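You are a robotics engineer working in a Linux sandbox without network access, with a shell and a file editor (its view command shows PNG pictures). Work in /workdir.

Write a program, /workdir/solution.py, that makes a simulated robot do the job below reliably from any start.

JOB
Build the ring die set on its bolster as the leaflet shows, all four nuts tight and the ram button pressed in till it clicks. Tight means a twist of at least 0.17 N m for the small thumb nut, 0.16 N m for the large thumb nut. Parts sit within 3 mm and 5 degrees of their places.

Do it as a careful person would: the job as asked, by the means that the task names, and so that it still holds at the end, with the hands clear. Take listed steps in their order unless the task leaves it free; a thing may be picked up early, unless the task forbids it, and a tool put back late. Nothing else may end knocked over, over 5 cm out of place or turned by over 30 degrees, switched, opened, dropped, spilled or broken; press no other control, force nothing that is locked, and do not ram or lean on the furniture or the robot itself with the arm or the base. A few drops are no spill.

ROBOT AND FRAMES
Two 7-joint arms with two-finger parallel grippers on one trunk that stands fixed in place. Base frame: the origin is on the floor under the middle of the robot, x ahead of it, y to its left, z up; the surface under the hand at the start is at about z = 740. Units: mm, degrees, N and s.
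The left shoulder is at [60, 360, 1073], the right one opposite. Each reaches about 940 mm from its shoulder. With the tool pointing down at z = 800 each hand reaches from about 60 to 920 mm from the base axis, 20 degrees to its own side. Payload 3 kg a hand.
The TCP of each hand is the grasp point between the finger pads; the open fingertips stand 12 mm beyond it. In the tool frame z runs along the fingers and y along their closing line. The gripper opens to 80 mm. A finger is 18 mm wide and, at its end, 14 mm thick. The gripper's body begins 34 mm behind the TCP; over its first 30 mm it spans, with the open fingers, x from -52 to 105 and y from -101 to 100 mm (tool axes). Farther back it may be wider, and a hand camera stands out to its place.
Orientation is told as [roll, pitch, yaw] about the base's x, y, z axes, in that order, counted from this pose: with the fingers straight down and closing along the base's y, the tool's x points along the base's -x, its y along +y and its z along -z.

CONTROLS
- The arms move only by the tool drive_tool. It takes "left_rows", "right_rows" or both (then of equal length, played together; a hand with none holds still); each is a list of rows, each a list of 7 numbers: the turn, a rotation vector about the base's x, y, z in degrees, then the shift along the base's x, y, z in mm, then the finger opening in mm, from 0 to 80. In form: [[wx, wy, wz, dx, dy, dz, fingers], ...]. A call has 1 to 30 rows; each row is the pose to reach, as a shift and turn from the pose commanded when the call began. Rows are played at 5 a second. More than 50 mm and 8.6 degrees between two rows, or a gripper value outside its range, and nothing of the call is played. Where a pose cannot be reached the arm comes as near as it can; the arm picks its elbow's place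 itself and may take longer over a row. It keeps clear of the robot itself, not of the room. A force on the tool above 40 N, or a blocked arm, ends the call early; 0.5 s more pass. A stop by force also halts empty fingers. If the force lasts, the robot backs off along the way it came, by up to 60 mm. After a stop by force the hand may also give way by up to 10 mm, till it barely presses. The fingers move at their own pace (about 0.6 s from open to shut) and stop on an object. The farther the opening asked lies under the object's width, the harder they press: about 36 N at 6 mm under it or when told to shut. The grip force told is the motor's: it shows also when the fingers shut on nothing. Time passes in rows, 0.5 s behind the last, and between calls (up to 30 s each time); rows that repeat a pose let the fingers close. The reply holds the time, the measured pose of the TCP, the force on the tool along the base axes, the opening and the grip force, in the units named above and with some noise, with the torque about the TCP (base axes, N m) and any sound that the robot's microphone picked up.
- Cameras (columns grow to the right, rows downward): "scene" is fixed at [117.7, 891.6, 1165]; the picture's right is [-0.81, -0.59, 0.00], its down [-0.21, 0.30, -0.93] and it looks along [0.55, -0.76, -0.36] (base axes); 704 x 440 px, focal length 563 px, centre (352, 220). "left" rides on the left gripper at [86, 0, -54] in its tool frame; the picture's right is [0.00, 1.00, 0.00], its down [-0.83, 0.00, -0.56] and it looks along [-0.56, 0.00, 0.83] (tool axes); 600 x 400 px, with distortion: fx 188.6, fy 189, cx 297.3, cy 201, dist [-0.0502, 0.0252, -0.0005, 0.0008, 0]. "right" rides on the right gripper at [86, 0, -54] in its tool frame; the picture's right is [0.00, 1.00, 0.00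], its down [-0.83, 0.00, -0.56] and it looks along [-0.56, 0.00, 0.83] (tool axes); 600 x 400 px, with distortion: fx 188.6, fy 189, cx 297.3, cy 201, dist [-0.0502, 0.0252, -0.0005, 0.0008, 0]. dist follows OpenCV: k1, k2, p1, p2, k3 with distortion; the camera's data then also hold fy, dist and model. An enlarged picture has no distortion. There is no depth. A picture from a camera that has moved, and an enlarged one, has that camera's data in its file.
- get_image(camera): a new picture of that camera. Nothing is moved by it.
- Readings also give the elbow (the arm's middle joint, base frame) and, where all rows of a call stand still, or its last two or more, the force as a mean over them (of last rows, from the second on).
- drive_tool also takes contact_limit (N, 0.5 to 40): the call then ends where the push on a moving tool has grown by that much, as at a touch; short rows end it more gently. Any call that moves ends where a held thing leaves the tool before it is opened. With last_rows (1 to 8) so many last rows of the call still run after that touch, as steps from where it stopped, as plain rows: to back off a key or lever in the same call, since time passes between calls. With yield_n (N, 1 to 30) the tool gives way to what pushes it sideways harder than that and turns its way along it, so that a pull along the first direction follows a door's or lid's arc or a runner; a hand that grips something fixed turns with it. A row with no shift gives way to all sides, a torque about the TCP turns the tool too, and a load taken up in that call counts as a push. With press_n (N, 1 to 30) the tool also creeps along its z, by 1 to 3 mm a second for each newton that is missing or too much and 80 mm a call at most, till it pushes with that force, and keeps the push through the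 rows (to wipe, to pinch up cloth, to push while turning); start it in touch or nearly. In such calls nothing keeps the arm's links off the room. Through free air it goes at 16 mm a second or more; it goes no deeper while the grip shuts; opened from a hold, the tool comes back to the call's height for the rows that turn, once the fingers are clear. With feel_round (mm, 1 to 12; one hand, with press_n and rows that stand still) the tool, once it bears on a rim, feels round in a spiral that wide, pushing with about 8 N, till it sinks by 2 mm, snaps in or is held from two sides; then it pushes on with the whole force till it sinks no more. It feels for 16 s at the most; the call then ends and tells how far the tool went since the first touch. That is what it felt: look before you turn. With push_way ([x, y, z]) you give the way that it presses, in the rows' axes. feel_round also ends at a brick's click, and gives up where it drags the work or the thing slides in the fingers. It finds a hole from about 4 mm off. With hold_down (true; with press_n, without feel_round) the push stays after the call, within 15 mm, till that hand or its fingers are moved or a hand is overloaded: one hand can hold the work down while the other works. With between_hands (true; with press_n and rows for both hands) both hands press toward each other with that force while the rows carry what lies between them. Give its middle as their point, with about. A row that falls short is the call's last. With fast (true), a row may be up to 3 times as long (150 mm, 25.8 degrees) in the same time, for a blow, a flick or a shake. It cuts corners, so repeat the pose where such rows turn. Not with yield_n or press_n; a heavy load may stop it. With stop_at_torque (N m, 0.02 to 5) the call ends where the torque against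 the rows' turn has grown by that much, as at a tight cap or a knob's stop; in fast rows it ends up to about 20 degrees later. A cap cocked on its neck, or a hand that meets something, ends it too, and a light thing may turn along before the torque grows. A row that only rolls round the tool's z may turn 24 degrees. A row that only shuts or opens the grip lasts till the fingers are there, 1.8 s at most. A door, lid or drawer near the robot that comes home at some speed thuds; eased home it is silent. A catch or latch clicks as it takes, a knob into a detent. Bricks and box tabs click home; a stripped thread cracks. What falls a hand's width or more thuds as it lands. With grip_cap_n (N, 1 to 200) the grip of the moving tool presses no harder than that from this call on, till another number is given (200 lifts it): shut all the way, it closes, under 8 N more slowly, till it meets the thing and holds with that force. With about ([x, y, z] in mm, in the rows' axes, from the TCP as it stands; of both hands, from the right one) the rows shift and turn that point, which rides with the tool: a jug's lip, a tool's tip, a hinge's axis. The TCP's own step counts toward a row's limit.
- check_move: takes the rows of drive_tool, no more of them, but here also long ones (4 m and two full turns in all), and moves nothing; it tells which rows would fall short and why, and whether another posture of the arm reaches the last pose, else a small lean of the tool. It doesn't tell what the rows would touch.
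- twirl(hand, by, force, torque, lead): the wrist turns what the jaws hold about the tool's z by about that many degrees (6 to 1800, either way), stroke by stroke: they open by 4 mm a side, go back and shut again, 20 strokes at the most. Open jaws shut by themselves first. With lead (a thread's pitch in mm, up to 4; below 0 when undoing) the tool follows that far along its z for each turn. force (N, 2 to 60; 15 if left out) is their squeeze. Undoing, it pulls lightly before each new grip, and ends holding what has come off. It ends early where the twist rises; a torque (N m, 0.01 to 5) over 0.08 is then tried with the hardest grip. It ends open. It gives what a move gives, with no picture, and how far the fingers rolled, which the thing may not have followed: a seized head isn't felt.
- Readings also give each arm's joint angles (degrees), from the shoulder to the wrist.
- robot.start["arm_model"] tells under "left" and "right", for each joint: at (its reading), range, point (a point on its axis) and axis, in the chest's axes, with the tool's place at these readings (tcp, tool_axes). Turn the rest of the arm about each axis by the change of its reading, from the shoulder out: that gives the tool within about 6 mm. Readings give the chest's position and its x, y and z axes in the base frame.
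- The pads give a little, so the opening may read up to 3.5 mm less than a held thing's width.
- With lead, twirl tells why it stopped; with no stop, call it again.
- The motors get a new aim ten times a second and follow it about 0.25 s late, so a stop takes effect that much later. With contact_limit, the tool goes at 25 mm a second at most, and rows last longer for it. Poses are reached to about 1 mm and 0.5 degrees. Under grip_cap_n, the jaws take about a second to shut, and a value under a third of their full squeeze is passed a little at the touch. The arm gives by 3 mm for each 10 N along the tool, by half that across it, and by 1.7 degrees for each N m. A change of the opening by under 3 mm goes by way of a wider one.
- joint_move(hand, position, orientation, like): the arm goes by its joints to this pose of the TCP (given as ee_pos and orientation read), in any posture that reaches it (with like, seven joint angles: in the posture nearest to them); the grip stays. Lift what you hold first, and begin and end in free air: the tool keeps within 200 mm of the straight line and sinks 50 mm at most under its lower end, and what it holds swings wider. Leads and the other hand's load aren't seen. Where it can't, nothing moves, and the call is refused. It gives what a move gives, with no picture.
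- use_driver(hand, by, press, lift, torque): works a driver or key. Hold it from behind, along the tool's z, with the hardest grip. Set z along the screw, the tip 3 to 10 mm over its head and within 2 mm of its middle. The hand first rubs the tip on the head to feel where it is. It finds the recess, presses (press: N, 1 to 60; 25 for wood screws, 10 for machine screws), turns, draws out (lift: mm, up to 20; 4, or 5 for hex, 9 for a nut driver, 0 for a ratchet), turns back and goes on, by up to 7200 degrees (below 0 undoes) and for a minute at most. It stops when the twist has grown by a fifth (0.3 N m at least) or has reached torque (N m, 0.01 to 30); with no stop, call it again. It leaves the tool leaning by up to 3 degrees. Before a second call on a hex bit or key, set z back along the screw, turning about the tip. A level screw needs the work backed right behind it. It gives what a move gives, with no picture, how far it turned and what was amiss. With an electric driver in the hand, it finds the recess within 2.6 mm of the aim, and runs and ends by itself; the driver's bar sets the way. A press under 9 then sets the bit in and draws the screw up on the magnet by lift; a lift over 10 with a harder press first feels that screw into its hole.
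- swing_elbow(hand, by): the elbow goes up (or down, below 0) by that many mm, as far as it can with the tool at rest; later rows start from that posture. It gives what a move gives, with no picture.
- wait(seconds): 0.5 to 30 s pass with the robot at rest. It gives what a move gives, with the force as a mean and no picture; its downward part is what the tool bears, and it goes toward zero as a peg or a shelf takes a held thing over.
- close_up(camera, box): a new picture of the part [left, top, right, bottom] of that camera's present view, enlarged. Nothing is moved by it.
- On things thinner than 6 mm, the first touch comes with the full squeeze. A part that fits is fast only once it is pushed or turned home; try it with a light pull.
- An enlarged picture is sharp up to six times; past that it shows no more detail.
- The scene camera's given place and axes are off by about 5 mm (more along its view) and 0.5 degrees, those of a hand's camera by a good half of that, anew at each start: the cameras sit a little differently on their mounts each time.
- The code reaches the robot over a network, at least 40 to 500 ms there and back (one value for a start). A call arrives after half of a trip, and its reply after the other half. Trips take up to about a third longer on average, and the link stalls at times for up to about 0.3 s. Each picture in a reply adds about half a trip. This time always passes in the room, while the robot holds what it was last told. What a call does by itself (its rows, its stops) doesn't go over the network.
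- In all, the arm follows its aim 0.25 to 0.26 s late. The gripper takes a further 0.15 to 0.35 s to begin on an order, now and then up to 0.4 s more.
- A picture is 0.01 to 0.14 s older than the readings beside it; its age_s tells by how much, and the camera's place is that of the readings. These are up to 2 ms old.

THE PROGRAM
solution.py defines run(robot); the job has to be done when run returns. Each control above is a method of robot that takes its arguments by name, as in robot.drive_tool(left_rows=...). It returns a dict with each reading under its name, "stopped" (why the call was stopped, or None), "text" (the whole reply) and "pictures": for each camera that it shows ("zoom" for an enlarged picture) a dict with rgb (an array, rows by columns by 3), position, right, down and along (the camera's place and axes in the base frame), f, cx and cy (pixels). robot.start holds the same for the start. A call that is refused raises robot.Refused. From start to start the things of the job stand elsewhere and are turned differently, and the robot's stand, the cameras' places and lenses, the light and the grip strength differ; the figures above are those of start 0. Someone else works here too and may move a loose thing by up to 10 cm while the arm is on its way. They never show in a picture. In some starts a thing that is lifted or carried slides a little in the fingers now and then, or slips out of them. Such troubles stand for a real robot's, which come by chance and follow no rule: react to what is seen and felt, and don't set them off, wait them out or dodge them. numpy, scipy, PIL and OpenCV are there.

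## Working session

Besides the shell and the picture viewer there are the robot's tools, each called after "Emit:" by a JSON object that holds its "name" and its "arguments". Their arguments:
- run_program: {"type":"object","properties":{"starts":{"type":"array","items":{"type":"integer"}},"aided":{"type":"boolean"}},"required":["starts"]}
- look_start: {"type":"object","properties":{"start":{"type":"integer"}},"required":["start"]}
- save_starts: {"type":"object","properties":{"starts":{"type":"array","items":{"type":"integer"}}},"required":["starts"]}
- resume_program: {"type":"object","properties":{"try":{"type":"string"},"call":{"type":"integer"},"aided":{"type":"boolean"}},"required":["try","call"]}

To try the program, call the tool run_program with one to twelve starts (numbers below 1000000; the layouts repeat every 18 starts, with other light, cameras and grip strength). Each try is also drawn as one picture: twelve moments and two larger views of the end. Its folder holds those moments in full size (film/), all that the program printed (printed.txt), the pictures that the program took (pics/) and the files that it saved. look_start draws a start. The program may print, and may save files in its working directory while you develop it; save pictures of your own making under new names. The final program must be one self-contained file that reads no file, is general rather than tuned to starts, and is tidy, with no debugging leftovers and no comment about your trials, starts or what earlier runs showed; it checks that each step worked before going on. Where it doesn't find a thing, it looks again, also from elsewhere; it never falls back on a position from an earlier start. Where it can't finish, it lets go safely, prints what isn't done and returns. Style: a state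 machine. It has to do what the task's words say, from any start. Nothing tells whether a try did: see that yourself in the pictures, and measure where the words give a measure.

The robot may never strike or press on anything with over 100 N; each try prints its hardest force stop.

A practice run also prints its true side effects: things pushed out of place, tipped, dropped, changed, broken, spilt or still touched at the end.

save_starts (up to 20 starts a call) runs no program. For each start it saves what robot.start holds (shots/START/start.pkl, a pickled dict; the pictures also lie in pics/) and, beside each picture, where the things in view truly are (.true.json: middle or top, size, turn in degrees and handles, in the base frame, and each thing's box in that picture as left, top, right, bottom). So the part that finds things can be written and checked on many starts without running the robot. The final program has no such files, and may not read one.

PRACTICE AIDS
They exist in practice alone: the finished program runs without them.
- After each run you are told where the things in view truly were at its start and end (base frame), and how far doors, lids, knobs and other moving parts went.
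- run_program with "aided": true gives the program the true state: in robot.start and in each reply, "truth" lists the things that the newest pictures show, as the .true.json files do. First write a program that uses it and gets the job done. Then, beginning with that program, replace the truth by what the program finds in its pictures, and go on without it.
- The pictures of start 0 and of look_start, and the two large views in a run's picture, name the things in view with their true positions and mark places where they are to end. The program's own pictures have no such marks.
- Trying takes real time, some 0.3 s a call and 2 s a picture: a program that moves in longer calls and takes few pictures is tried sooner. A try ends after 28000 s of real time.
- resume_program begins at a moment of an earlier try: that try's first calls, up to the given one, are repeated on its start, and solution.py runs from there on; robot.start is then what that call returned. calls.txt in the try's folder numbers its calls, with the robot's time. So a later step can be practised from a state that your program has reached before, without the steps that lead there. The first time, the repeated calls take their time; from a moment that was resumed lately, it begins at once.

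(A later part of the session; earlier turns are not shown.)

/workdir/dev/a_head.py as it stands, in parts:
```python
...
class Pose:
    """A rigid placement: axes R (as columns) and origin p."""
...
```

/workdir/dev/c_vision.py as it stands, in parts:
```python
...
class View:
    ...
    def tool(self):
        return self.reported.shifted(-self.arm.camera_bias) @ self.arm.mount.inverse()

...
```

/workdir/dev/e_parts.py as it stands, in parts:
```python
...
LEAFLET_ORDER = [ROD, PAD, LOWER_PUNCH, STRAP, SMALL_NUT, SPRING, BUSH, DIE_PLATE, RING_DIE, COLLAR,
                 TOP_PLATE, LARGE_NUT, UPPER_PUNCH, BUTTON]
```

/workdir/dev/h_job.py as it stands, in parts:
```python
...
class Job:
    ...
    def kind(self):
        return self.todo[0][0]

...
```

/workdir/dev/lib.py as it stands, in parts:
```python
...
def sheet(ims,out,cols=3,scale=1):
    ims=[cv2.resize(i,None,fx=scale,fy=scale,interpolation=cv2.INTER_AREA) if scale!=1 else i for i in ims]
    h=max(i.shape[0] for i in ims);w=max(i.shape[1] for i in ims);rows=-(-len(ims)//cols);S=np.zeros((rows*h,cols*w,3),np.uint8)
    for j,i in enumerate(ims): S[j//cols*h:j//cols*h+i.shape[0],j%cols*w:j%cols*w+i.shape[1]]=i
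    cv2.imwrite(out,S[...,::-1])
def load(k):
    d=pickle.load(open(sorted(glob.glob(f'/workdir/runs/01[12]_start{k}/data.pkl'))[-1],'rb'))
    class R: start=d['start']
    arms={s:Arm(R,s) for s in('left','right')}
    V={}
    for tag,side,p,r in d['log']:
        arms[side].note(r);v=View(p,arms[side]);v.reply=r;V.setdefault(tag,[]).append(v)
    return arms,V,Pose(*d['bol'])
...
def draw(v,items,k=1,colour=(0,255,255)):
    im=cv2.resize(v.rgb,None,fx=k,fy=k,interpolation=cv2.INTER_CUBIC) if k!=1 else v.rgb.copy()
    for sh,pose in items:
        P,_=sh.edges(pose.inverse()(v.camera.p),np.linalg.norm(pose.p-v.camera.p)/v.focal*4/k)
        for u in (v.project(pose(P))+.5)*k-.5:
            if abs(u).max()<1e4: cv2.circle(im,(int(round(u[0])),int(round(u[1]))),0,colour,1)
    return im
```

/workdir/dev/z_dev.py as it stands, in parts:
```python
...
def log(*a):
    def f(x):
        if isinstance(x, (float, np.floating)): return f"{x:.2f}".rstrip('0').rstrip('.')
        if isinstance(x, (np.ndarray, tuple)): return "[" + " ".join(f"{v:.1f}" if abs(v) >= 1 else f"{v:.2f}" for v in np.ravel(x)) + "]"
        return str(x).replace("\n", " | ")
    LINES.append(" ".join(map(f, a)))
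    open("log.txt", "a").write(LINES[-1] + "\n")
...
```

View /workdir/runs/013_start0/film.png

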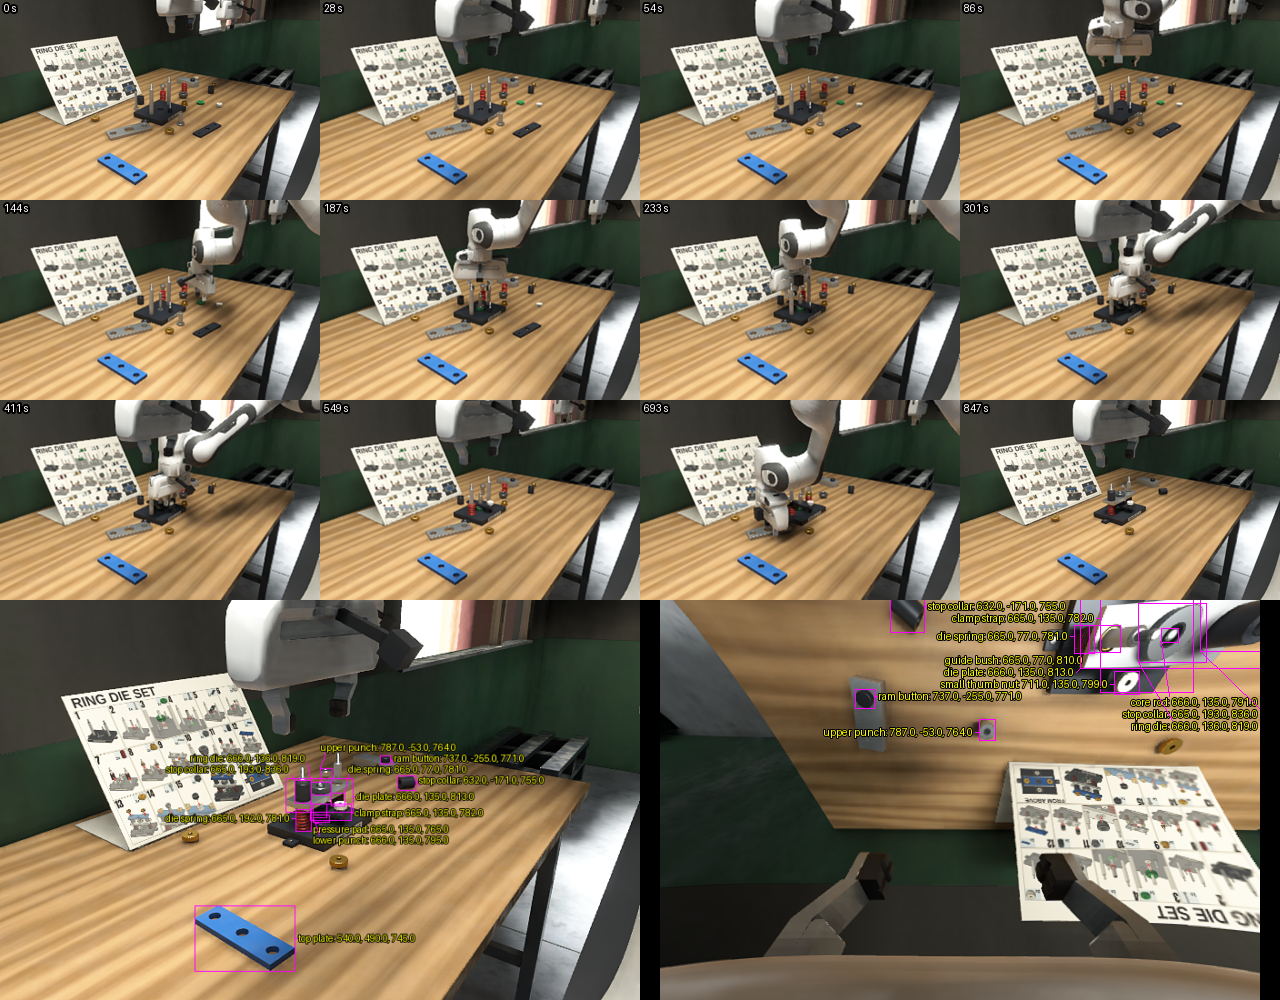

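```bash
cd /workdir && grep -v "^travel None" runs/013_start3/log.txt | cut -c1-250 | sed 's/stopped in row \([0-9]*\) (\(left\|right\) hand)/STOP\1/'
```

```text
bolster [615.2 84.5 740.0] leaflet [818.6 101.8 746.1] 0.98
found 19 0.55
== core rod [657.2 -432.0] 107.5 85.6
hover right yaw 0 lean 0 score 0.71 [1.3 0.27 -0.00] spot None
gripped 8.9 10 F [-0.10 0.21 0.05] hold [0.26 -0.33 72.7] 43.5
lifted None 8.9 F [0.10 -0.40 -1.2] M [0.01 -0.03 -0.01]
carried None 8.9 yaw 50.02 support 0.78 moved [-0.32 -0.20 -0.19] [0.39 -1.6 0.00] room [25.0 11.4]
lowered None off [0.44 0.34 -1.6] level 12.41 F [-0.30 -0.60 1.7] M [0.02 0.03 -0.02]
released time: 164.4 F [0.32 -0.17 0.29]
placed 0.65 [-0.26 -0.26 0.14]
== pressure pad [695.1 -273.2] 141.9 167.3
hover right yaw 52.5 lean 0 score 0.84 [0.18 0.22 -0.00] spot None
gripped 32 34 F [-0.20 0.06 0.24] hold [-0.07 0.08 14.0] 42.2
lifted None 0 F [0.70 -0.60 -0.10] M [0.02 -0.02 0.00]
travel STOP1: the held thing left the tool; the commanded pose is now the measured one [81.3 -357.2 -77.0] time: 184.1 | left_ee_pos: [419.6, 480.4, 1066.3] | left_orientation: [-0.2, -0.1, 0.2] | left_ft_force: [-1.4, 0.4, 0.
carried STOP1: the held thing left the tool; the commanded pose is now the measured one 0 yaw 52.52 support 0 moved [0.00 0.00 0.00] [0.00 -0.00 0.00] room [14.9 6.8]
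search found 18 of 18
== pressure pad [696.1 -273.8] 218.6 243.9
hover right yaw 0 lean 0 score 0.83 [-0.10 0.19 -0.00] spot None
gripped 32.9 34 F [0.09 0.22 -0.15] hold [0.98 -0.24 13.7] 43.1
lifted None 32.9 F [0.10 -0.90 -0.50] M [-0.03 -0.02 0.01]
carried None 32.9 yaw 125.12 support 0.86 moved [-2.7 0.33 1.2] [0.48 -1.4 0.00] room [13.2 7.2]
lowered None off [0.04 -0.00 0.03] level 48.53 F [-0.70 -0.20 -1.1] M [0.00 -0.01 0.02]
released time: 299.5 F [-0.12 0.04 -0.06]
placed 0.95 [-0.52 1.6 -4.0]
== lower punch [434.8 -272.7] 218.6 302.8
hover right yaw 127.5 lean 0 score 0.76 [0.04 0.49 -0.00] spot None
gripped 15.2 16 F [-0.23 -0.15 0.31] hold [0.37 0.01 44.8] 43.2
lifted None 15.2 F [-0.10 0.30 -0.30] M [-0.01 0.00 0.01]
carried None 15.2 yaw 127.62 support 0.81 moved [-0.72 0.07 0.49] [0.10 0.58 -0.00] room [5.8 9.9]
lowered None off [-0.05 0.06 -0.78] level 29.22 F [-1.2 0.00 4.4] M [-0.08 -0.05 -0.02]
released time: 331.4 F [-0.11 0.11 0.28]
placed 0.88 [-0.32 0.15 -2.0]
== clamp strap [535.5 234.8] 218.6 334.6
hover right yaw 182.07 lean 0 score 0.82 [0.49 0.15 0.00] spot None
gripped 33.4 34 F [-0.22 -0.04 0.04] hold [41.2 -0.02 13.3] 42.8
lifted None 33.4 F [0.10 -0.50 -2.1] M [0.01 0.06 0.00]
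carried None 33.4 yaw 179.6 support 0.88 moved [-0.34 -0.13 -0.09] [0.10 -0.21 0.32] room [11.1 5.9]
lowered None off [0.05 0.15 0.38] level 38.38 F [-0.90 -1.4 4.4] M [-0.02 0.18 0.04]
released time: 359.9 F [-0.19 -0.08 -0.44]
placed 0.82 [-0.02 -0.12 -0.49]
== small thumb nut [593.2 -73.6] 218.6 363.5
hover right yaw 195 lean 0 score 0.55 [0.29 0.29 -0.00] spot None
gripped 23.9 24.8 F [0.12 -0.10 -0.28] hold [-0.13 0.23 17.3] 42.6
lifted None 23.9 F [0.70 -0.10 0.30] M [0.01 0.01 0.05]
carried None 23.9 yaw 179.93 support 0.75 moved [-2.8 -0.26 1.4] [0.23 -1.6 0.00] room [5.3 11.0]
lowered STOP5: the force off [-0.11 -0.17 14.6] level 60.6 F [-0.20 0.40 -0.30] M [0.00 0.01 -0.01]
arcs [(-8, 8), (172, 188)] 179.8
first turn time: 388.1 | left_ee_pos: [420.3, 480.2, 1066.6] | left_orientation: [0.0, -0.1, 0.3] | left_ft_force: [0.6, 0.3, -0.6] | left_moment: [-0.04, -0.02, -0.03] | left_finger_gap: 79.5 | left_finger_force: 0.1 | left_joint angles: [-9.0, -29.
turned 112 STOP11: the force on the tool passed its limit at 40 N (the readings are from after the stop); the commanded pose is now the measured one t 6.3 nut 60.6 0 hand 60.58 F [0.20 0.00 0.10] M [-0.01 0.03 0.00] 0.1
time: 394.4 | left_ee_pos: [420.2, 480.3, 1066.6] | left_orientation: [0.0, -0.1, 0.3] | left_ft_force: [-0.3, 0.4, 0.3] | left_moment: [-0.02, -0.01, 0.03] | left_finger_gap: 79.5 | left_finger_force: 0.1 | left_joint angles: [-9.0, -29.9, -8.9, 148
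released time: 396.8 F [-0.15 0.20 0.02]
placed 0.32 [-0.09 0.09 -2.8]
== small thumb nut [751.1 2.4] 218.6 399.7
hover left yaw 7.5 lean 0 score 0.76 [0.01 -0.12 -0.00] spot None
gripped 23.7 24.8 F [0.36 0.11 0.02] hold [0.53 -0.20 17.6] 43.5
lifted None 23.7 F [0.80 -0.50 0.10] M [0.03 0.00 0.00]
carried None 23.7 yaw -2.38 support 0.69 moved [-3.2 0.17 1.5] [0.02 -1.3 -0.00] room [5.5 8.5]
lowered STOP5: the force  off [0.01 0.24 14.5] level 60.48 F [0.30 0.00 0.60] M [0.01 -0.05 -0.02]
arcs [(-188, -172), (-8, 8)] -2.3
first turn time: 432.6 | left_ee_pos: [568.8, 84.4, 817.9] | left_orientation: [-0.2, 0.2, -8.2] | left_ft_force: [0.6, 0.9, 1.1] | left_moment: [0.0, -0.03, -0.01] | left_finger_gap: 23.7 | left_finger_force: 42.7 | left_joint angles: [17.5, 28.8, 1
turned 112 None t 13.1 nut 61.32 0.39 hand 57.62 F [0.90 0.80 0.30] M [-0.03 0.04 -0.01] 23.2
turned 224 None t 15.4 nut 60.99 0.39 hand 58.02 F [-0.10 0.50 0.10] M [0.01 -0.01 0.03] 23.2
turned 336 None t 12 nut 60.48 0 hand 59.32 F [0.00 -0.40 3.0] M [0.03 0.01 0.00] 0
turned 448 None t 15 nut 60.92 0.38 hand 57.52 F [-0.10 -1.1 0.30] M [0.03 0.00 0.02] 23.6
turned 560 None t 11.5 nut 60.48 0 hand 58.93 F [-1.5 -2.0 4.3] M [-0.08 0.03 0.00] 0.1
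turned 672 STOP16: the force on the tool passed its limit at 40 N (the readings are from after the stop); the commanded pose is now the measured one t 8.4 nut 60.48 0 hand 58.82 F [-1.7 0.50 3.5] M [0.02 0.04 0.05] 0.1
time: 508.0 | left_ee_pos: [569.7, 84.9, 817.9] | left_orientation: [0.0, 0.0, 7.7] | left_ft_force: [-1.7, 0.5, 3.5] | left_moment: [0.02, 0.04, 0.05] | left_finger_gap: 0.1 | left_finger_force: 32.2 | left_joint angles: [22.1, 28.6, 6.0, 120.6, -5.
released time: 510.2 F [-0.37 -0.05 0.57]
placed 0.6 [-1.6 -0.36 5.5]
== die spring [520.3 7.2] 513.1 409.4
hover left yaw 7.5 lean 0 score 0.81 [0.19 -0.05 -0.00] spot None
gripped 27 28 F [-0.06 0.16 0.03] hold [-0.38 -0.34 42.4] 43.3
lifted None 27 F [-0.80 0.70 -0.50] M [-0.02 0.01 0.00]
carried None 27 yaw 22.12 support 0.81 moved [-1.5 0.23 0.93] [-0.06 0.39 0.00] room [8.7 17.2]
lowered None off [0.82 0.55 0.39] level 69.39 F [3.2 1.1 -0.50] M [0.00 0.01 0.01]
released time: 537.3 F [1.0 0.51 -0.07]
placed 0.89 [0.55 0.61 -1.2]
== die spring [404.5 -151.0] 540.6 409.4
hover left yaw 15 lean 0 score 0.84 [0.47 0.30 -0.00] spot None
gripped 27 28 F [-0.07 0.09 -0.13] hold [0.04 0.12 41.9] 43
lifted None 27 F [0.70 -0.30 -1.1] M [0.04 0.04 0.00]
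carried None 27 yaw 25.02 support 0.8 moved [-1.3 -0.26 0.82] [-0.06 0.59 0.00] room [8.8 17.3]
lowered None off [0.89 0.84 0.69] level 69.69 F [3.5 1.6 0.20] M [0.00 -0.03 0.00]
released time: 567.9 F [0.70 0.35 -0.07]
placed 0.91 [-0.12 0.58 -1.2]
== guide bush [397.0 75.5] 571.3 409.4
hover left yaw 22.5 lean 0 score 0.64 [0.07 -0.21 -0.00] spot None
gripped 21.8 23 F [-0.01 -0.18 -0.31] hold [-0.32 0.35 19.2] 43.4
lifted None 21.8 F [-0.40 0.60 -0.60] M [-0.01 0.04 0.01]
carried None 21.8 yaw 22.32 support 0.78 moved [-4.6 -0.28 2.8] [-0.17 -3.0 0.03] room [6.2 17.0]
lowered STOP12: the force off [1.7 1.1 25.1] level 116.65 F [1.1 1.1 0.90] M [0.00 -0.07 0.01]
felt time: 598.9 | left_ee_pos: [614.2, 142.6, 848.9] | left_orientation: [-0.7, 2.8, 22.5] | left_ft_force: [0.3, -0.1, 0.0] | left_mean force: [2.23, 1.23, 2.49] | left_moment: [0.0, -0.03, -0.01] | left_finger_gap: 21.8 | left_finger_force: 42.5 |
lowered None off [2.7 1.5 0.30] level 91.8 F [-0.50 0.40 -1.2] M [0.02 0.01 0.03]
released time: 601.8 F [0.01 0.07 -0.15]
placed 0.86 [0.49 0.49 -2.1]
== guide bush [722.9 -200.9] 605.1 409.4
hover right yaw 45 lean 0 score 0.7 [0.09 -0.16 -0.00] spot None
gripped 21.9 23 F [-0.02 -0.03 0.04] hold [0.32 -0.21 19.0] 43.2
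lifted None 21.9 F [0.40 0.10 -0.50] M [-0.03 0.00 0.00]
carried None 21.9 yaw 44.83 support 0.71 moved [-2.4 0.45 1.8] [-1.2 1.3 0.03] room [6.2 16.9]
lowered None off [1.6 1.6 1.9] level 93.37 F [3.4 4.5 0.70] M [0.03 -0.02 -0.01]
released time: 635.5 F [-0.02 0.12 -0.11]
placed 0.87 [0.92 0.91 -2.4]
== die plate [735.6 175.2] 611.1 638.9
hover left yaw -95.54 lean 0 score 0.86 [0.37 -0.34 -0.00] spot None
gripped 53.7 54 F [-0.30 0.05 0.67] hold [-5.9 0.33 14.4] 42.6
lifted None 53.7 F [0.30 -0.30 -5.6] M [0.01 0.04 0.00]
carried None 53.7 yaw -90.28 support 0.59 moved [-0.10 -0.11 2.8] [0.03 0.20 -0.01] room [8.2 3.9]
lowered STOP23: the force off [-0.24 0.26 0.56] level 67.56 F [-0.70 -0.20 -3.1] M [-0.28 0.01 -0.06]
released time: 668.9 F [-0.23 0.33 -0.36]
placed 0.94 [0.11 0.42 -0.46]
== ring die [489.6 94.5] 672.4 643.7
hover left yaw -7.5 lean 0 score 0.73 [0.33 0.10 -0.00] spot None
gripped 40.5 42 F [-0.17 -0.07 0.19] hold [-0.19 -0.26 25.8] 42.5
lifted None 40.5 F [-0.30 -0.30 -1.2] M [0.03 -0.01 -0.01]
carried None 40.5 yaw -52.48 support 0.75 moved [-2.2 0.08 1.0] [-0.07 -0.98 -0.00] room [2.2 13.7]
lowered None off [0.39 -0.45 -1.4] level 66.15 F [1.9 0.50 1.1] M [-0.08 -0.07 -0.01]
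released time: 698.9 F [0.27 -0.19 -0.28]
placed 0.77 [0.63 -0.97 -2.5]
== stop collar [535.1 -89.9] 701.8 643.7
hover left yaw -60 lean 0 score 0.83 [0.36 -0.28 -0.00] spot None
gripped 28.7 30 F [-0.21 -0.18 0.20] hold [0.06 -0.04 33.3] 42.4
lifted None 28.7 F [-0.40 0.50 -1.9] M [-0.01 0.03 0.01]
carried None 28.7 yaw -60.08 support 0.83 moved [-0.68 -0.20 0.40] [-0.28 0.77 0.00] room [10.0 17.7]
lowered None off [0.32 -0.43 -0.80] level 78.2 F [-0.20 -2.5 3.9] M [-0.02 0.04 -0.01]
released time: 730.0 F [-0.02 -0.45 0.12]
placed 0.88 [-0.15 0.54 -0.85]
== stop collar [717.0 -87.7] 733.3 643.7
hover right yaw 0 lean 0 score 0.84 [0.49 0.08 -0.00] spot None
gripped 28.7 30 F [0.15 0.05 -0.09] hold [-0.49 -0.44 34.6] 43
lifted None 28.7 F [0.00 -0.60 -1.6] M [0.03 0.00 0.02]
carried None 28.7 yaw -24.78 support 0.85 moved [-0.60 0.23 0.22] [0.03 -0.72 -0.00] room [9.6 18.0]
lowered None off [0.58 0.08 -0.73] level 78.27 F [-0.30 -0.20 3.1] M [-0.02 -0.06 0.00]
released time: 763.7 F [-0.23 0.03 0.90]
placed 0.8 [0.27 -0.28 -1.3]
== top plate [739.2 444.0] 738.4 767
hover left yaw -33.98 lean 0 score 0.93 [0.52 -0.08 -0.00] spot None
gripped 43.8 44 F [-0.33 -0.30 0.47] hold [-0.35 0.27 13.8] 43.5
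lifted None 43.8 F [0.00 -0.20 -4.3] M [0.01 -0.02 0.01]
carried None 43.8 yaw -90.07 support 0.91 moved [0.13 -0.44 0.22] [0.34 0.05 -0.00] room [25.0 25.0]
lowered None off [-0.05 -0.13 -0.42] level 113.58 F [-1.7 1.1 1.7] M [-0.19 0.11 0.04]
released time: 797.4 F [-0.15 -0.06 -0.68]
placed 0.93 [0.33 0.11 -0.59]
== large thumb nut [401.8 245.3] 800.3 772.4
hover left yaw -90 lean 0 score 0.61 [-0.25 -0.06 0.00] spot None
gripped 30.4 30 F [-0.24 -0.06 0.10] hold [0.08 -0.11 16.5] 43.1
lifted None 30.4 F [-0.20 0.30 -1.1] M [-0.02 -0.02 -0.01]
travel STOP10: the held thing left the tool; the commanded pose is now the measured one [-114.1 54.3 30.0] time: 818.9 | left_ee_pos: [501.3, 196.8, 938.0] | left_orientation: [-0.5, 0.3, -90.3] | left_ft_force: [0.8, -0.2, -0.
carried STOP10: the held thing left the tool; the commanded pose is now the measured one 0 yaw -90.38 support 0 moved [0.00 0.00 -0.00] [-0.00 -0.00 0.00] room [4.5 25.0]
search found 4 of 4
== large thumb nut [485.6 246.7] 852.6 878
hover left yaw -0 lean 0 score 0.53 [-2.1 -0.22 -0.00] spot None
gripped 30.3 30 F [-0.01 -0.01 0.25] hold [0.06 -0.04 17.4] 43.5
lifted None 30.3 F [0.40 -0.60 -1.0] M [0.03 0.02 -0.04]
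carried None 30.3 yaw -0.28 support 0.58 moved [-0.28 0.00 1.7] [-0.49 -0.88 -0.02] room [5.4 25.0]
lowered STOP6: the force  off [0.35 -0.11 17.4] level 141.4 F [-0.60 0.30 0.00] M [0.01 -0.01 0.03]
arcs [(-201, 67)] -0.2
```

```bash
cd /workdir && grep -v "^travel None" runs/013_start1/log.txt | cut -c1-200 | sed 's/stopped in row \([0-9]*\) (\(left\|right\) hand)/STOP\1/'; ls runs/013_start0 runs/013_start0/film; head -c 1500 runs/013_start0/calls.txt
```

```text
bolster [615.4 85.1 740.0] leaflet [783.6 99.2 747.1] 0.95
found 19 0.45
== core rod [465.1 -45.6] 98.6 78.3
hover left yaw -90 lean 0 score 0.67 [0.22 -1.1 0.00] spot None
gripped 9.6 10 F [-0.35 0.04 0.09] hold [0.03 -0.05 72.2] 38.9
lifted None 9.6 F [-0.50 -0.70 -1.1] M [0.00 -0.01 -0.01]
carried None 9.6 yaw -55.19 support 0.84 moved [-0.54 0.41 -0.60] [0.19 -1.7 0.00] room [24.0 11.0]
lowered None off [-0.06 -1.3 -1.4] level 12.62 F [-0.40 0.40 2.9] M [0.08 0.04 0.01]
released time: 147.9 F [-0.25 0.02 0.11]
placed 0.79 [-0.65 0.47 1.0]
== pressure pad [487.6 7.6] 150.6 78.3
hover left yaw -112.5 lean 0 score 0.79 [0.18 -0.40 -0.00] spot None
gripped 32.6 34 F [-0.02 -0.05 -0.05] hold [0.62 0.34 13.9] 38.5
lifted None 32.6 F [0.30 -0.70 -0.70] M [0.01 0.02 0.00]
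carried None 32.6 yaw -127.59 support 0.77 moved [-3.1 0.05 1.3] [-0.24 -1.2 0.00] room [14.7 6.4]
lowered None off [0.40 -1.9 0.27] level 48.77 F [-0.30 -0.30 -0.80] M [-0.01 -0.01 0.03]
released time: 173.8 F [-0.09 -0.12 -0.18]
placed 0.93 [-0.31 -0.34 0.14]
== lower punch [486.1 94.5] 176.9 78.3
hover left yaw -127.5 lean 0 score 0.73 [-0.03 -0.62 -0.00] spot None
gripped 15.7 16 F [-0.17 0.05 0.14] hold [-0.79 0.68 44.6] 38.6
lifted None 15.7 F [0.00 0.80 -0.10] M [0.02 0.02 0.00]
carried None 15.7 yaw -127.49 support 0.77 moved [-1.0 -0.37 0.11] [0.06 0.72 -0.00] room [5.4 9.1]
lowered STOP21: the force off [0.96 -0.30 -0.28] level 29.72 F [-0.30 0.00 -0.30] M [0.02 0.03 -0.02]
released time: 199.8 F [-0.07 -0.12 0.01]
placed 0.85 [1.0 0.65 0.44]
== clamp strap [676.3 238.2] 202.5 78.3
hover left yaw -34.8 lean 0 score 0.9 [-0.29 -0.11 -0.00] spot None
gripped 33.8 34 F [0.16 -0.02 0.28] hold [39.0 -0.62 13.8] 39.1
lifted None 33.8 F [-0.10 0.40 -2.1] M [-0.05 -0.09 -0.02]
carried None 33.8 yaw -0.35 support 0.78 moved [0.01 0.75 -0.02] [0.57 -0.39 0.02] room [11.0 3.8]
lowered STOP19: the force off [0.87 -0.23 0.32] level 38.32 F [-0.20 0.40 -2.2] M [0.00 -0.09 0.01]
released time: 227.8 F [-0.26 -0.04 -0.41]
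placed 0.82 [0.57 -0.56 0.64]
== small thumb nut [461.7 -259.2] 231.1 78.3
hover left yaw -0 lean 0 score 0.71 [-0.39 -0.04 -0.00] spot None
gripped 24 24.8 F [0.07 -0.23 0.00] hold [0.45 0.25 17.3] 38.5
lifted None 24 F [0.30 0.30 -0.80] M [0.00 -0.02 -0.02]
carried None 24 yaw -0.19 support 0.72 moved [-3.0 0.21 1.7] [-0.26 -1.7 -0.00] room [5.2 11.5]
lowered STOP5: the force  off [0.12 -0.05 14.7] level 60.65 F [-0.20 -1.0 0.30] M [0.03 0.02 -0.05]
arcs [(-189, -173), (-9, 7)] -0.1
runs/013_start0:
calls.txt
film
film.png
kept.pkl
log.txt
pics
printed.txt
solution.py

runs/013_start0/film:
00_0s.png
01_28s.png
02_54s.png
03_86s.png
04_144s.png
05_187s.png
06_233s.png
07_301s.png
08_411s.png
09_549s.png
10_693s.png
11_847s.png
1 2.6 s drive_tool
2 5.3 s drive_tool
3 5.3 s close_up
4 7.6 s drive_tool
5 7.7 s close_up
6 9.9 s drive_tool
7 10.0 s close_up
8 12.1 s drive_tool
9 12.2 s close_up
10 14.6 s drive_tool
11 14.7 s close_up
12 16.9 s drive_tool
13 17.0 s close_up
14 19.1 s drive_tool
15 19.1 s close_up
16 21.4 s drive_tool
17 21.5 s close_up
18 23.8 s drive_tool
19 23.9 s close_up
20 27.6 s drive_tool
21 28.8 s drive_tool
22 28.8 s close_up
23 31.1 s drive_tool
24 31.2 s close_up
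25 33.4 s drive_tool
26 33.5 s close_up
27 35.6 s drive_tool
28 35.7 s close_up
29 37.9 s drive_tool
30 38.0 s close_up
31 40.3 s drive_tool
32 40.3 s close_up
33 42.4 s drive_tool
34 42.5 s close_up
35 44.7 s drive_tool
36 44.8 s close_up
37 47.0 s drive_tool
38 47.1 s close_up
39 53.5 s drive_tool
40 53.6 s close_up
41 56.7 s drive_tool
42 56.8 s close_up
43 59.4 s drive_tool
44 59.5 s close_up
45 63.2 s drive_tool
46 63.2 s close_up
47 65.9 s drive_tool
48 66.0 s close_up
49 70.6 s drive_tool
50 73.4 s drive_tool
51 73.5 s close_up
52 76.1 s drive_tool
53 76.2 s close_up
54 79.3 s drive_tool
55 79.4 s close_up
56 82.0 s drive_tool
57 82.1 s close_up
58 85.8 s drive_tool
59 85.9 s close_up
60 88.5 s drive_tool
61 88.6 s close_up
62 120.6 s drive_tool
63 120.7 s close_up
64 122.2 s drive_tool
65 124.8 s drive_tool
66 126.4 s drive_tool
67 126.5 s close_up
68 128.2 s drive_tool
69 131.8 s drive_tool
70 131.9 s close_up
71 134.0 s drive_tool
72 135.8 s drive_tool
73 137.0 s drive_tool
74 138.1 s drive_tool
75 138.2 s c
```

```bash
cd /workdir/dev && cat > kv.py <<'EOF'
from lib import *
np.set_printoptions(suppress=True,linewidth=200,precision=2)
K={q.name:q for q in LEAFLET_ORDER}
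class KV(View):
    def __init__(s,d):
        s.d=d;s.rgb=cv2.imdecode(d['jpg'],1);s.focal=d['f'];s.centre=d['centre'];s._c=Pose(*d['camera']);s._t=Pose(*d['tool'])
        s.tones=100*np.log(cv2.GaussianBlur(s.rgb.astype(np.float32),(0,0),0.8)+40)
        s.tag=d['tag'];s.kind=K.get(d['kind']) if d['kind'] else None;s.gap=d['gap']
        for n in('hold','seat','part','bolster'): setattr(s,n,Pose(*d[n]) if d.get(n) else None)
    camera=property(lambda s:s._c);tool=property(lambda s:s._t)
def kept(run): return [KV(d) for d in pickle.load(open(f'/workdir/runs/{run}/kept.pkl','rb'))]
def label(im,t):
    im=im.copy();cv2.putText(im,t,(4,16),0,.55,(255,255,0),1,cv2.LINE_AA);return im
EOF
cat > /tmp/a.py <<'EOF'
from kv import *
V=kept('013_start3')
ims=[]
for i,v in enumerate(V):
    if v.tag in('gripped','carried') and v.kind.name in('small thumb nut','guide bush','large thumb nut','pressure pad'):
        print(i,v.tag,v.kind.name,v.rgb.shape,v.focal)
sel=[i for i,v in enumerate(V) if v.tag in('gripped','carried') and v.kind.name in('small thumb nut','guide bush','large thumb nut')]
sel=[sel[j] for j in (0,1,4,5,10,11)]
sheet([label(draw(V[i],[(V[i].kind.shape,V[i].tool@V[i].hold)]),f'{i} {V[i].tag}') for i in sel],'/workdir/pics/m.png',2)
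EOF
PYTHONPATH=. python3 /tmp/a.py
```

```text
Traceback (most recent call last):
  File "/tmp/a.py", line 1, in <module>
    from kv import *
  File "/workdir/dev/kv.py", line 1, in <module>
    from lib import *
  File "/workdir/dev/lib.py", line 5, in <module>
    exec(source('a_head','b_shape','c_vision','d_arm','e_parts','f_find','g_plan','h_job','z_dev'))
    ~~~~^^^^^^^^^^^^^^^^^^^^^^^^^^^^^^^^^^^^^^^^^^^^^^^^^^^^^^^^^^^^^^^^^^^^^^^^^^^^^^^^^^^^^^^^^^^
  File "<string>", line 11, in <module>
ModuleNotFoundError: No module named 'cv2'
```

View /workdir/pics/m.png

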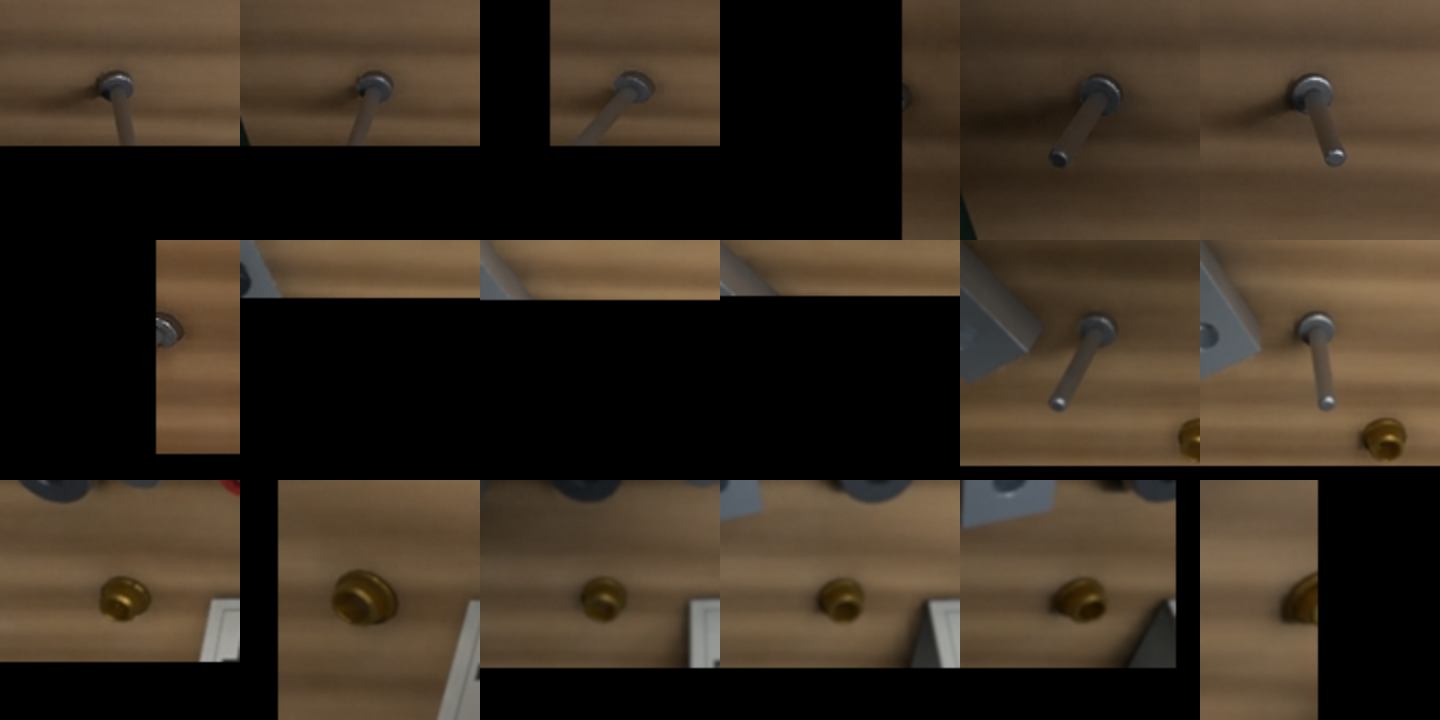

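```bash
cd /workdir/dev && echo $PYTHONPATH && cat > r <<'EOF'
#!/bin/sh
# run a scratch script with dev on the path
cd /workdir/dev; OMP_NUM_THREADS=1 PYTHONPATH=$PYTHONPATH:/workdir/dev exec python3 -u "$@"
EOF
chmod +x r && ./r /tmp/a.py
```

```text
5 gripped pressure pad (396, 600, 3) 777.2
6 carried pressure pad (396, 600, 3) 777.2
9 gripped pressure pad (396, 600, 3) 769.0
10 carried pressure pad (396, 600, 3) 769.0
21 gripped small thumb nut (396, 600, 3) 868.0
22 carried small thumb nut (396, 600, 3) 868.0
26 gripped small thumb nut (396, 600, 3) 869.0
27 carried small thumb nut (396, 600, 3) 869.0
44 gripped guide bush (396, 600, 3) 769.8
45 carried guide bush (396, 600, 3) 769.8
49 gripped guide bush (396, 600, 3) 769.0
50 carried guide bush (396, 600, 3) 769.0
73 gripped large thumb nut (396, 600, 3) 793.3
74 carried large thumb nut (396, 600, 3) 802.0
77 gripped large thumb nut (396, 600, 3) 802.0
78 carried large thumb nut (396, 600, 3) 802.0
```

View /workdir/pics/m.png

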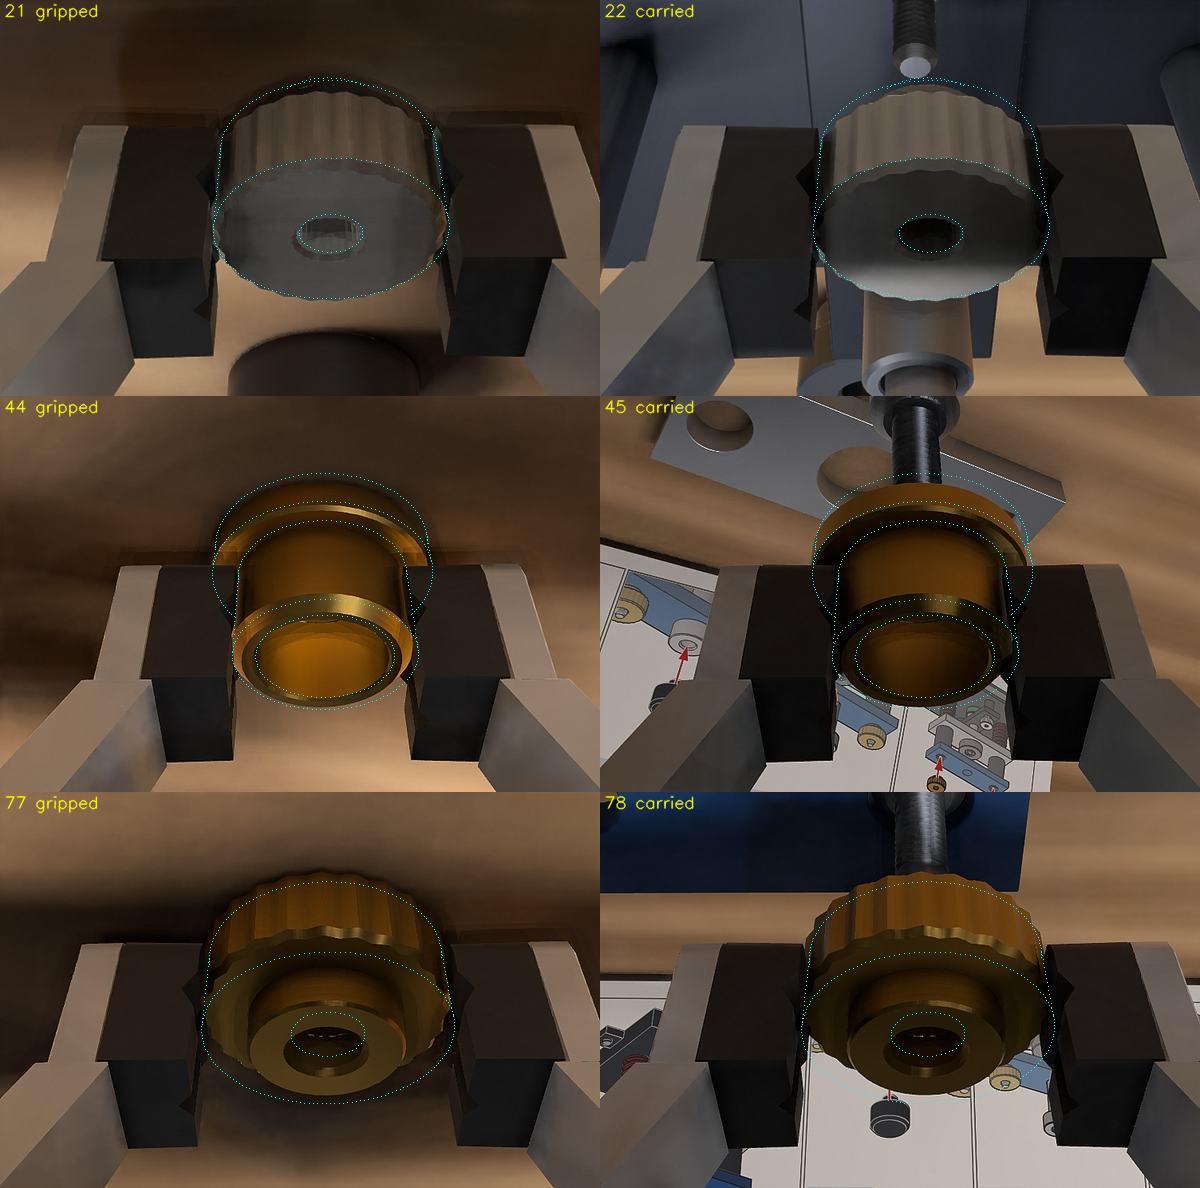

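```bash
cd /workdir/dev && cat > /tmp/a.py <<'EOF'
from kv import *
V=kept('013_start3')
sel=[];seen=set()
for i,v in enumerate(V):
    if v.tag=='gripped' and v.kind.name not in seen and v.kind.name not in('small thumb nut','guide bush'):
        seen.add(v.kind.name)
        sel.append(i+1 if V[i+2].tag!='lost' else i)
print(sel)
sheet([label(draw(V[i],[(V[i].kind.shape,V[i].tool@V[i].hold)]),f'{i} {V[i].tag}') for i in sel],'/workdir/pics/m.png',3)
EOF
./r /tmp/a.py
```

```text
[2, 5, 14, 18, 37, 54, 58, 62, 70, 73]
```

View /workdir/pics/m.png

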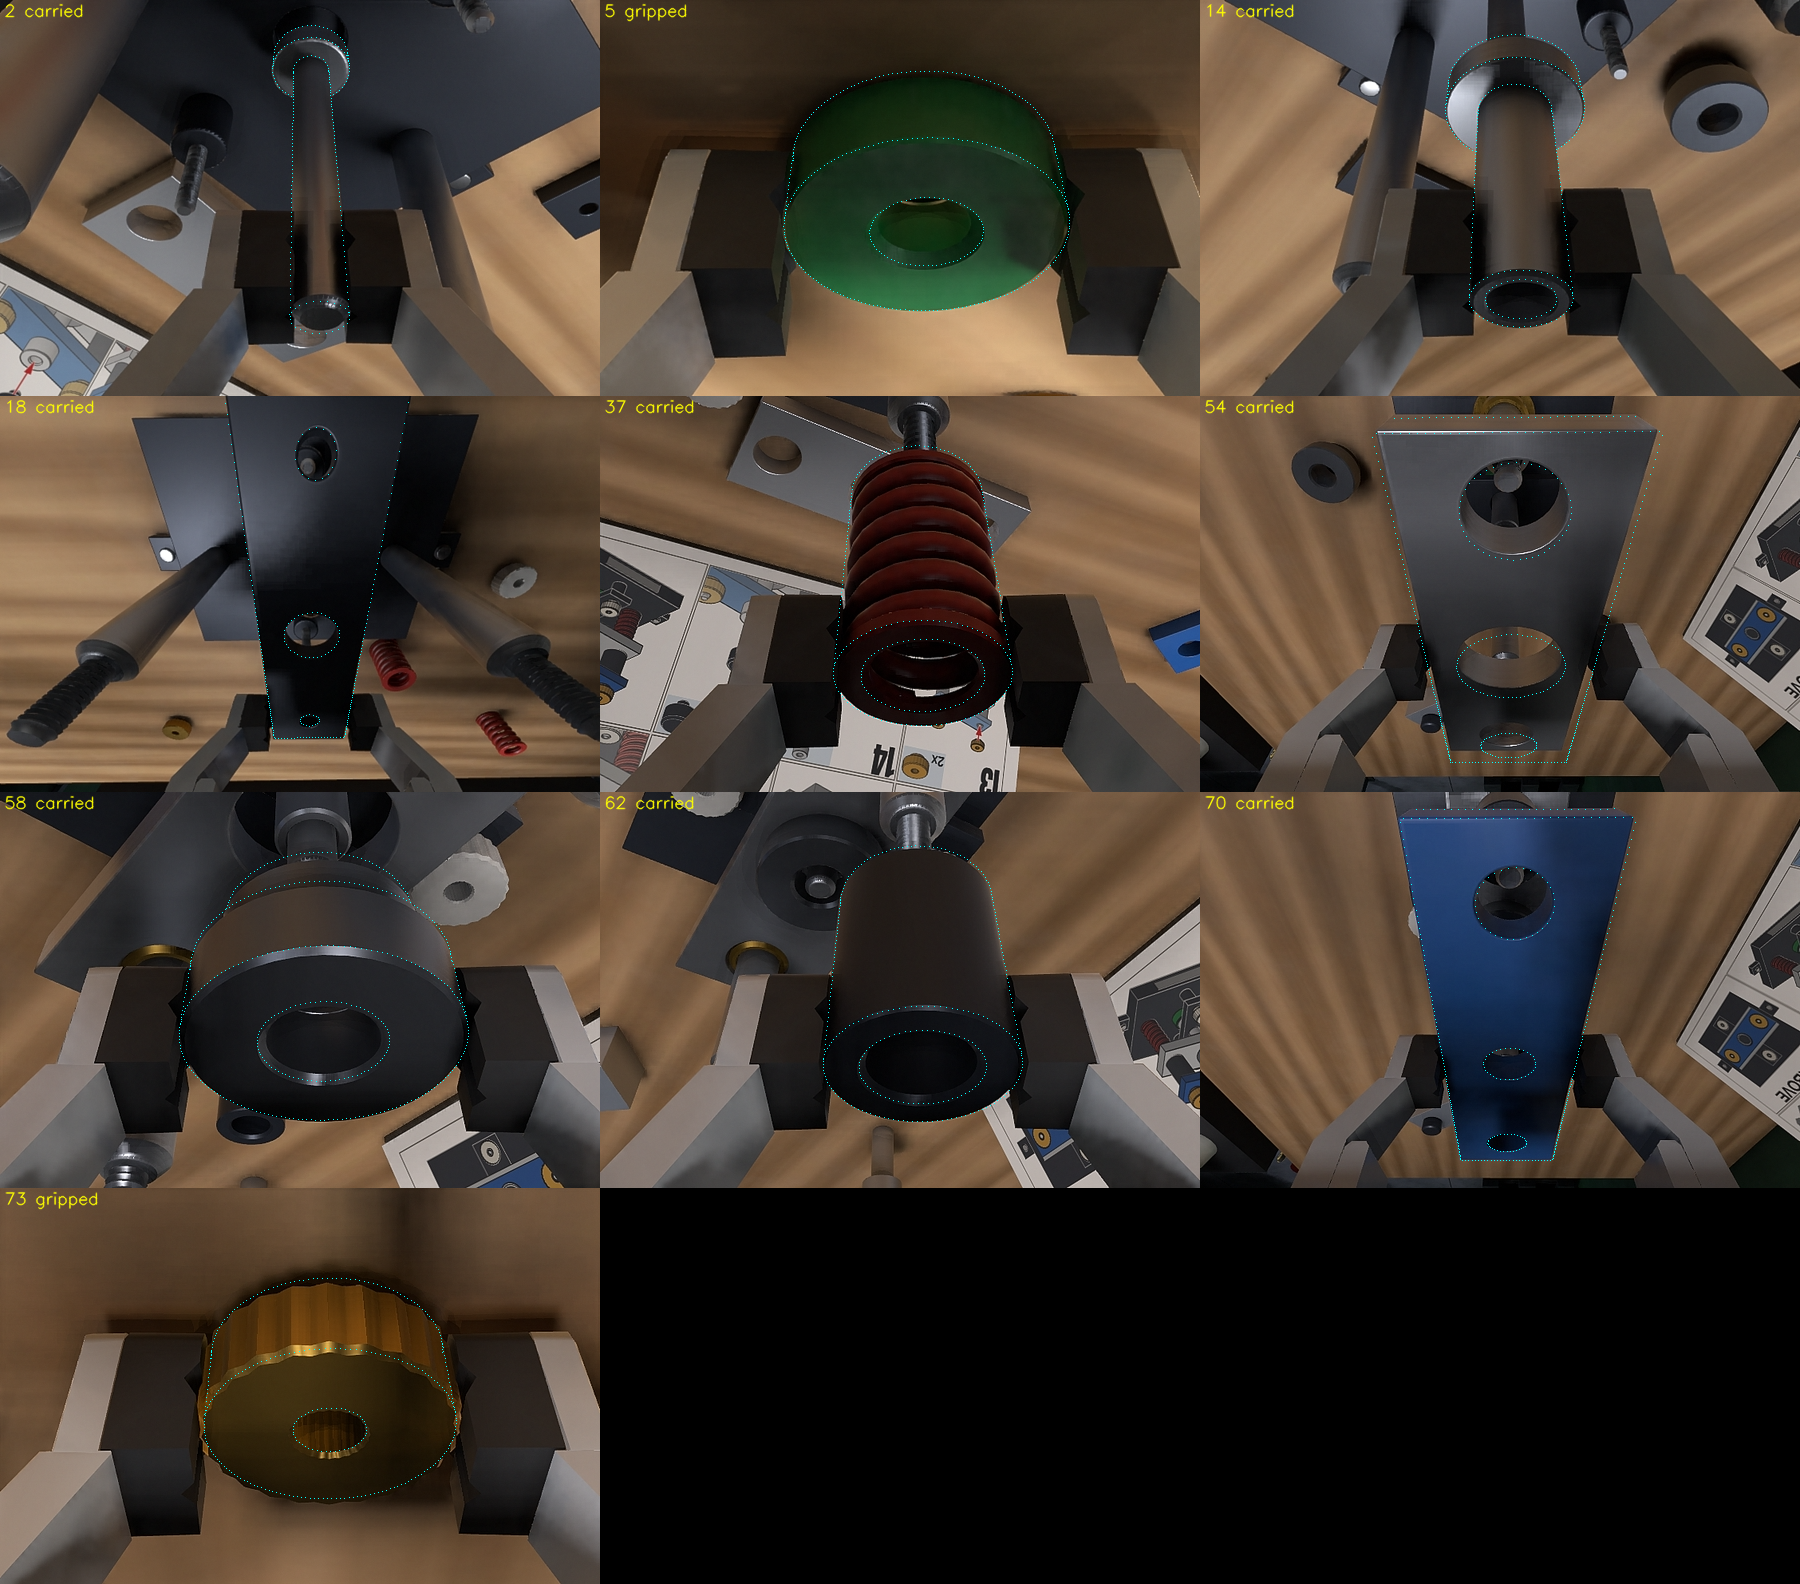

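```bash
cd /workdir && tail -8 runs/013_start1/calls.txt; tail -32 runs/013_start3/calls.txt | tr '\n' ';'; cp solution.py dev/sol_013.txt
cat > solution.py <<'EOF'
import numpy as np
from scipy.spatial.transform import Rotation
def run(robot):
    st={}
    def show(tag,r,extra=''):
        st['r']=r
        print(tag,'t',r['time'],r['left_ee_pos'],r['left_orientation'],'F',r['left_ft_force'],'M',r['left_moment'],'gap',r['left_finger_gap'],(r['stopped'] or '')[:200],extra)
        return r
    def drv(tag,rows,**k): return show(tag,robot.drive_tool(left_rows=[[float(x) for x in r] for r in rows],**k))
    r=show('start',robot.start)
    d=np.array([661.85,84.85])-r['left_ee_pos'][:2]
    r=drv('over',[[0,0,0,d[0],d[1],-3,0]]*3)
    r=drv('down',[[0,0,0,0,0,-2*i,0] for i in range(1,13)],contact_limit=4)
    r=drv('rest',[[0,0,0,0,0,0,0]]*3)
    r=robot.twirl(hand='left',by=12,lead=1.0,torque=0.22);show('twirl12',r,r['text'][:400].split('time:')[0])
    print(r['text'][-400:])
    # probe the free arc with open fingers
    for sign in (1,-1):
        y=st['r']['left_orientation'][2]
        r=drv('mid',[[0,0,-y,0,0,0,32]]*2)
        r=drv('probe',[[0,0,sign*1.2*i,0,0,0,32] for i in range(1,31)],stop_at_torque=0.1)
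    y=st['r']['left_orientation'][2]
    r=drv('mid',[[0,0,-y,0,0,0,32]]*2)
    r=drv('up',[[0,0,0,0,0,25*i,32] for i in range(1,5)])
    r=drv('turn',[[0,0,-15*i,0,0,0,29] for i in range(1,7)])
    d=np.array([661.4,85.1])-r['left_ee_pos'][:2]
    r=drv('down',[[0,0,0,d[0],d[1],-max(5*i,0),29] for i in range(1,21)],contact_limit=5)
    robot.close_up(camera='left',box=[150,150,450,350])
    for sign in (1,-1):
        y=st['r']['left_orientation'][2]+90
        r=drv('mid',[[0,0,-y*i/3,0,0,0,29] for i in (1,2,3,3)])
        r=drv('probe',[[0,0,sign*1.5*i,0,0,0,29] for i in range(1,31)],stop_at_torque=0.1)
        robot.get_image(camera='scene')
    y=st['r']['left_orientation'][2]+90
    r=drv('mid',[[0,0,-y*i/3,0,0,0,29] for i in (1,2,3,3)])
EOF
```

```text
120 239.4 s drive_tool
121 241.7 s drive_tool
122 243.4 s drive_tool
123 243.7 s close_up
124 245.5 s drive_tool
125 251.8 s drive_tool
126 252.1 s close_up
127 254.1 s drive_tool
372 848.0 s drive_tool;373 848.4 s close_up;374 852.6 s drive_tool;375 854.0 s drive_tool;376 854.4 s close_up;377 857.1 s drive_tool;378 857.4 s close_up;379 860.1 s drive_tool;380 860.5 s close_up;381 863.0 s drive_tool;382 863.3 s close_up;383 866.0 s drive_tool;384 866.4 s close_up;385 869.1 s drive_tool;386 869.5 s close_up;387 872.0 s drive_tool;388 872.3 s close_up;389 875.0 s drive_tool;390 875.4 s close_up;391 878.0 s drive_tool;392 878.4 s close_up;393 896.6 s drive_tool;394 899.7 s drive_tool;395 900.0 s close_up;396 901.7 s drive_tool;397 904.1 s drive_tool;398 906.6 s drive_tool;399 906.9 s close_up;400 908.9 s drive_tool;401 913.5 s drive_tool;402 913.9 s close_up;403 916.1 s drive_tool;
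```

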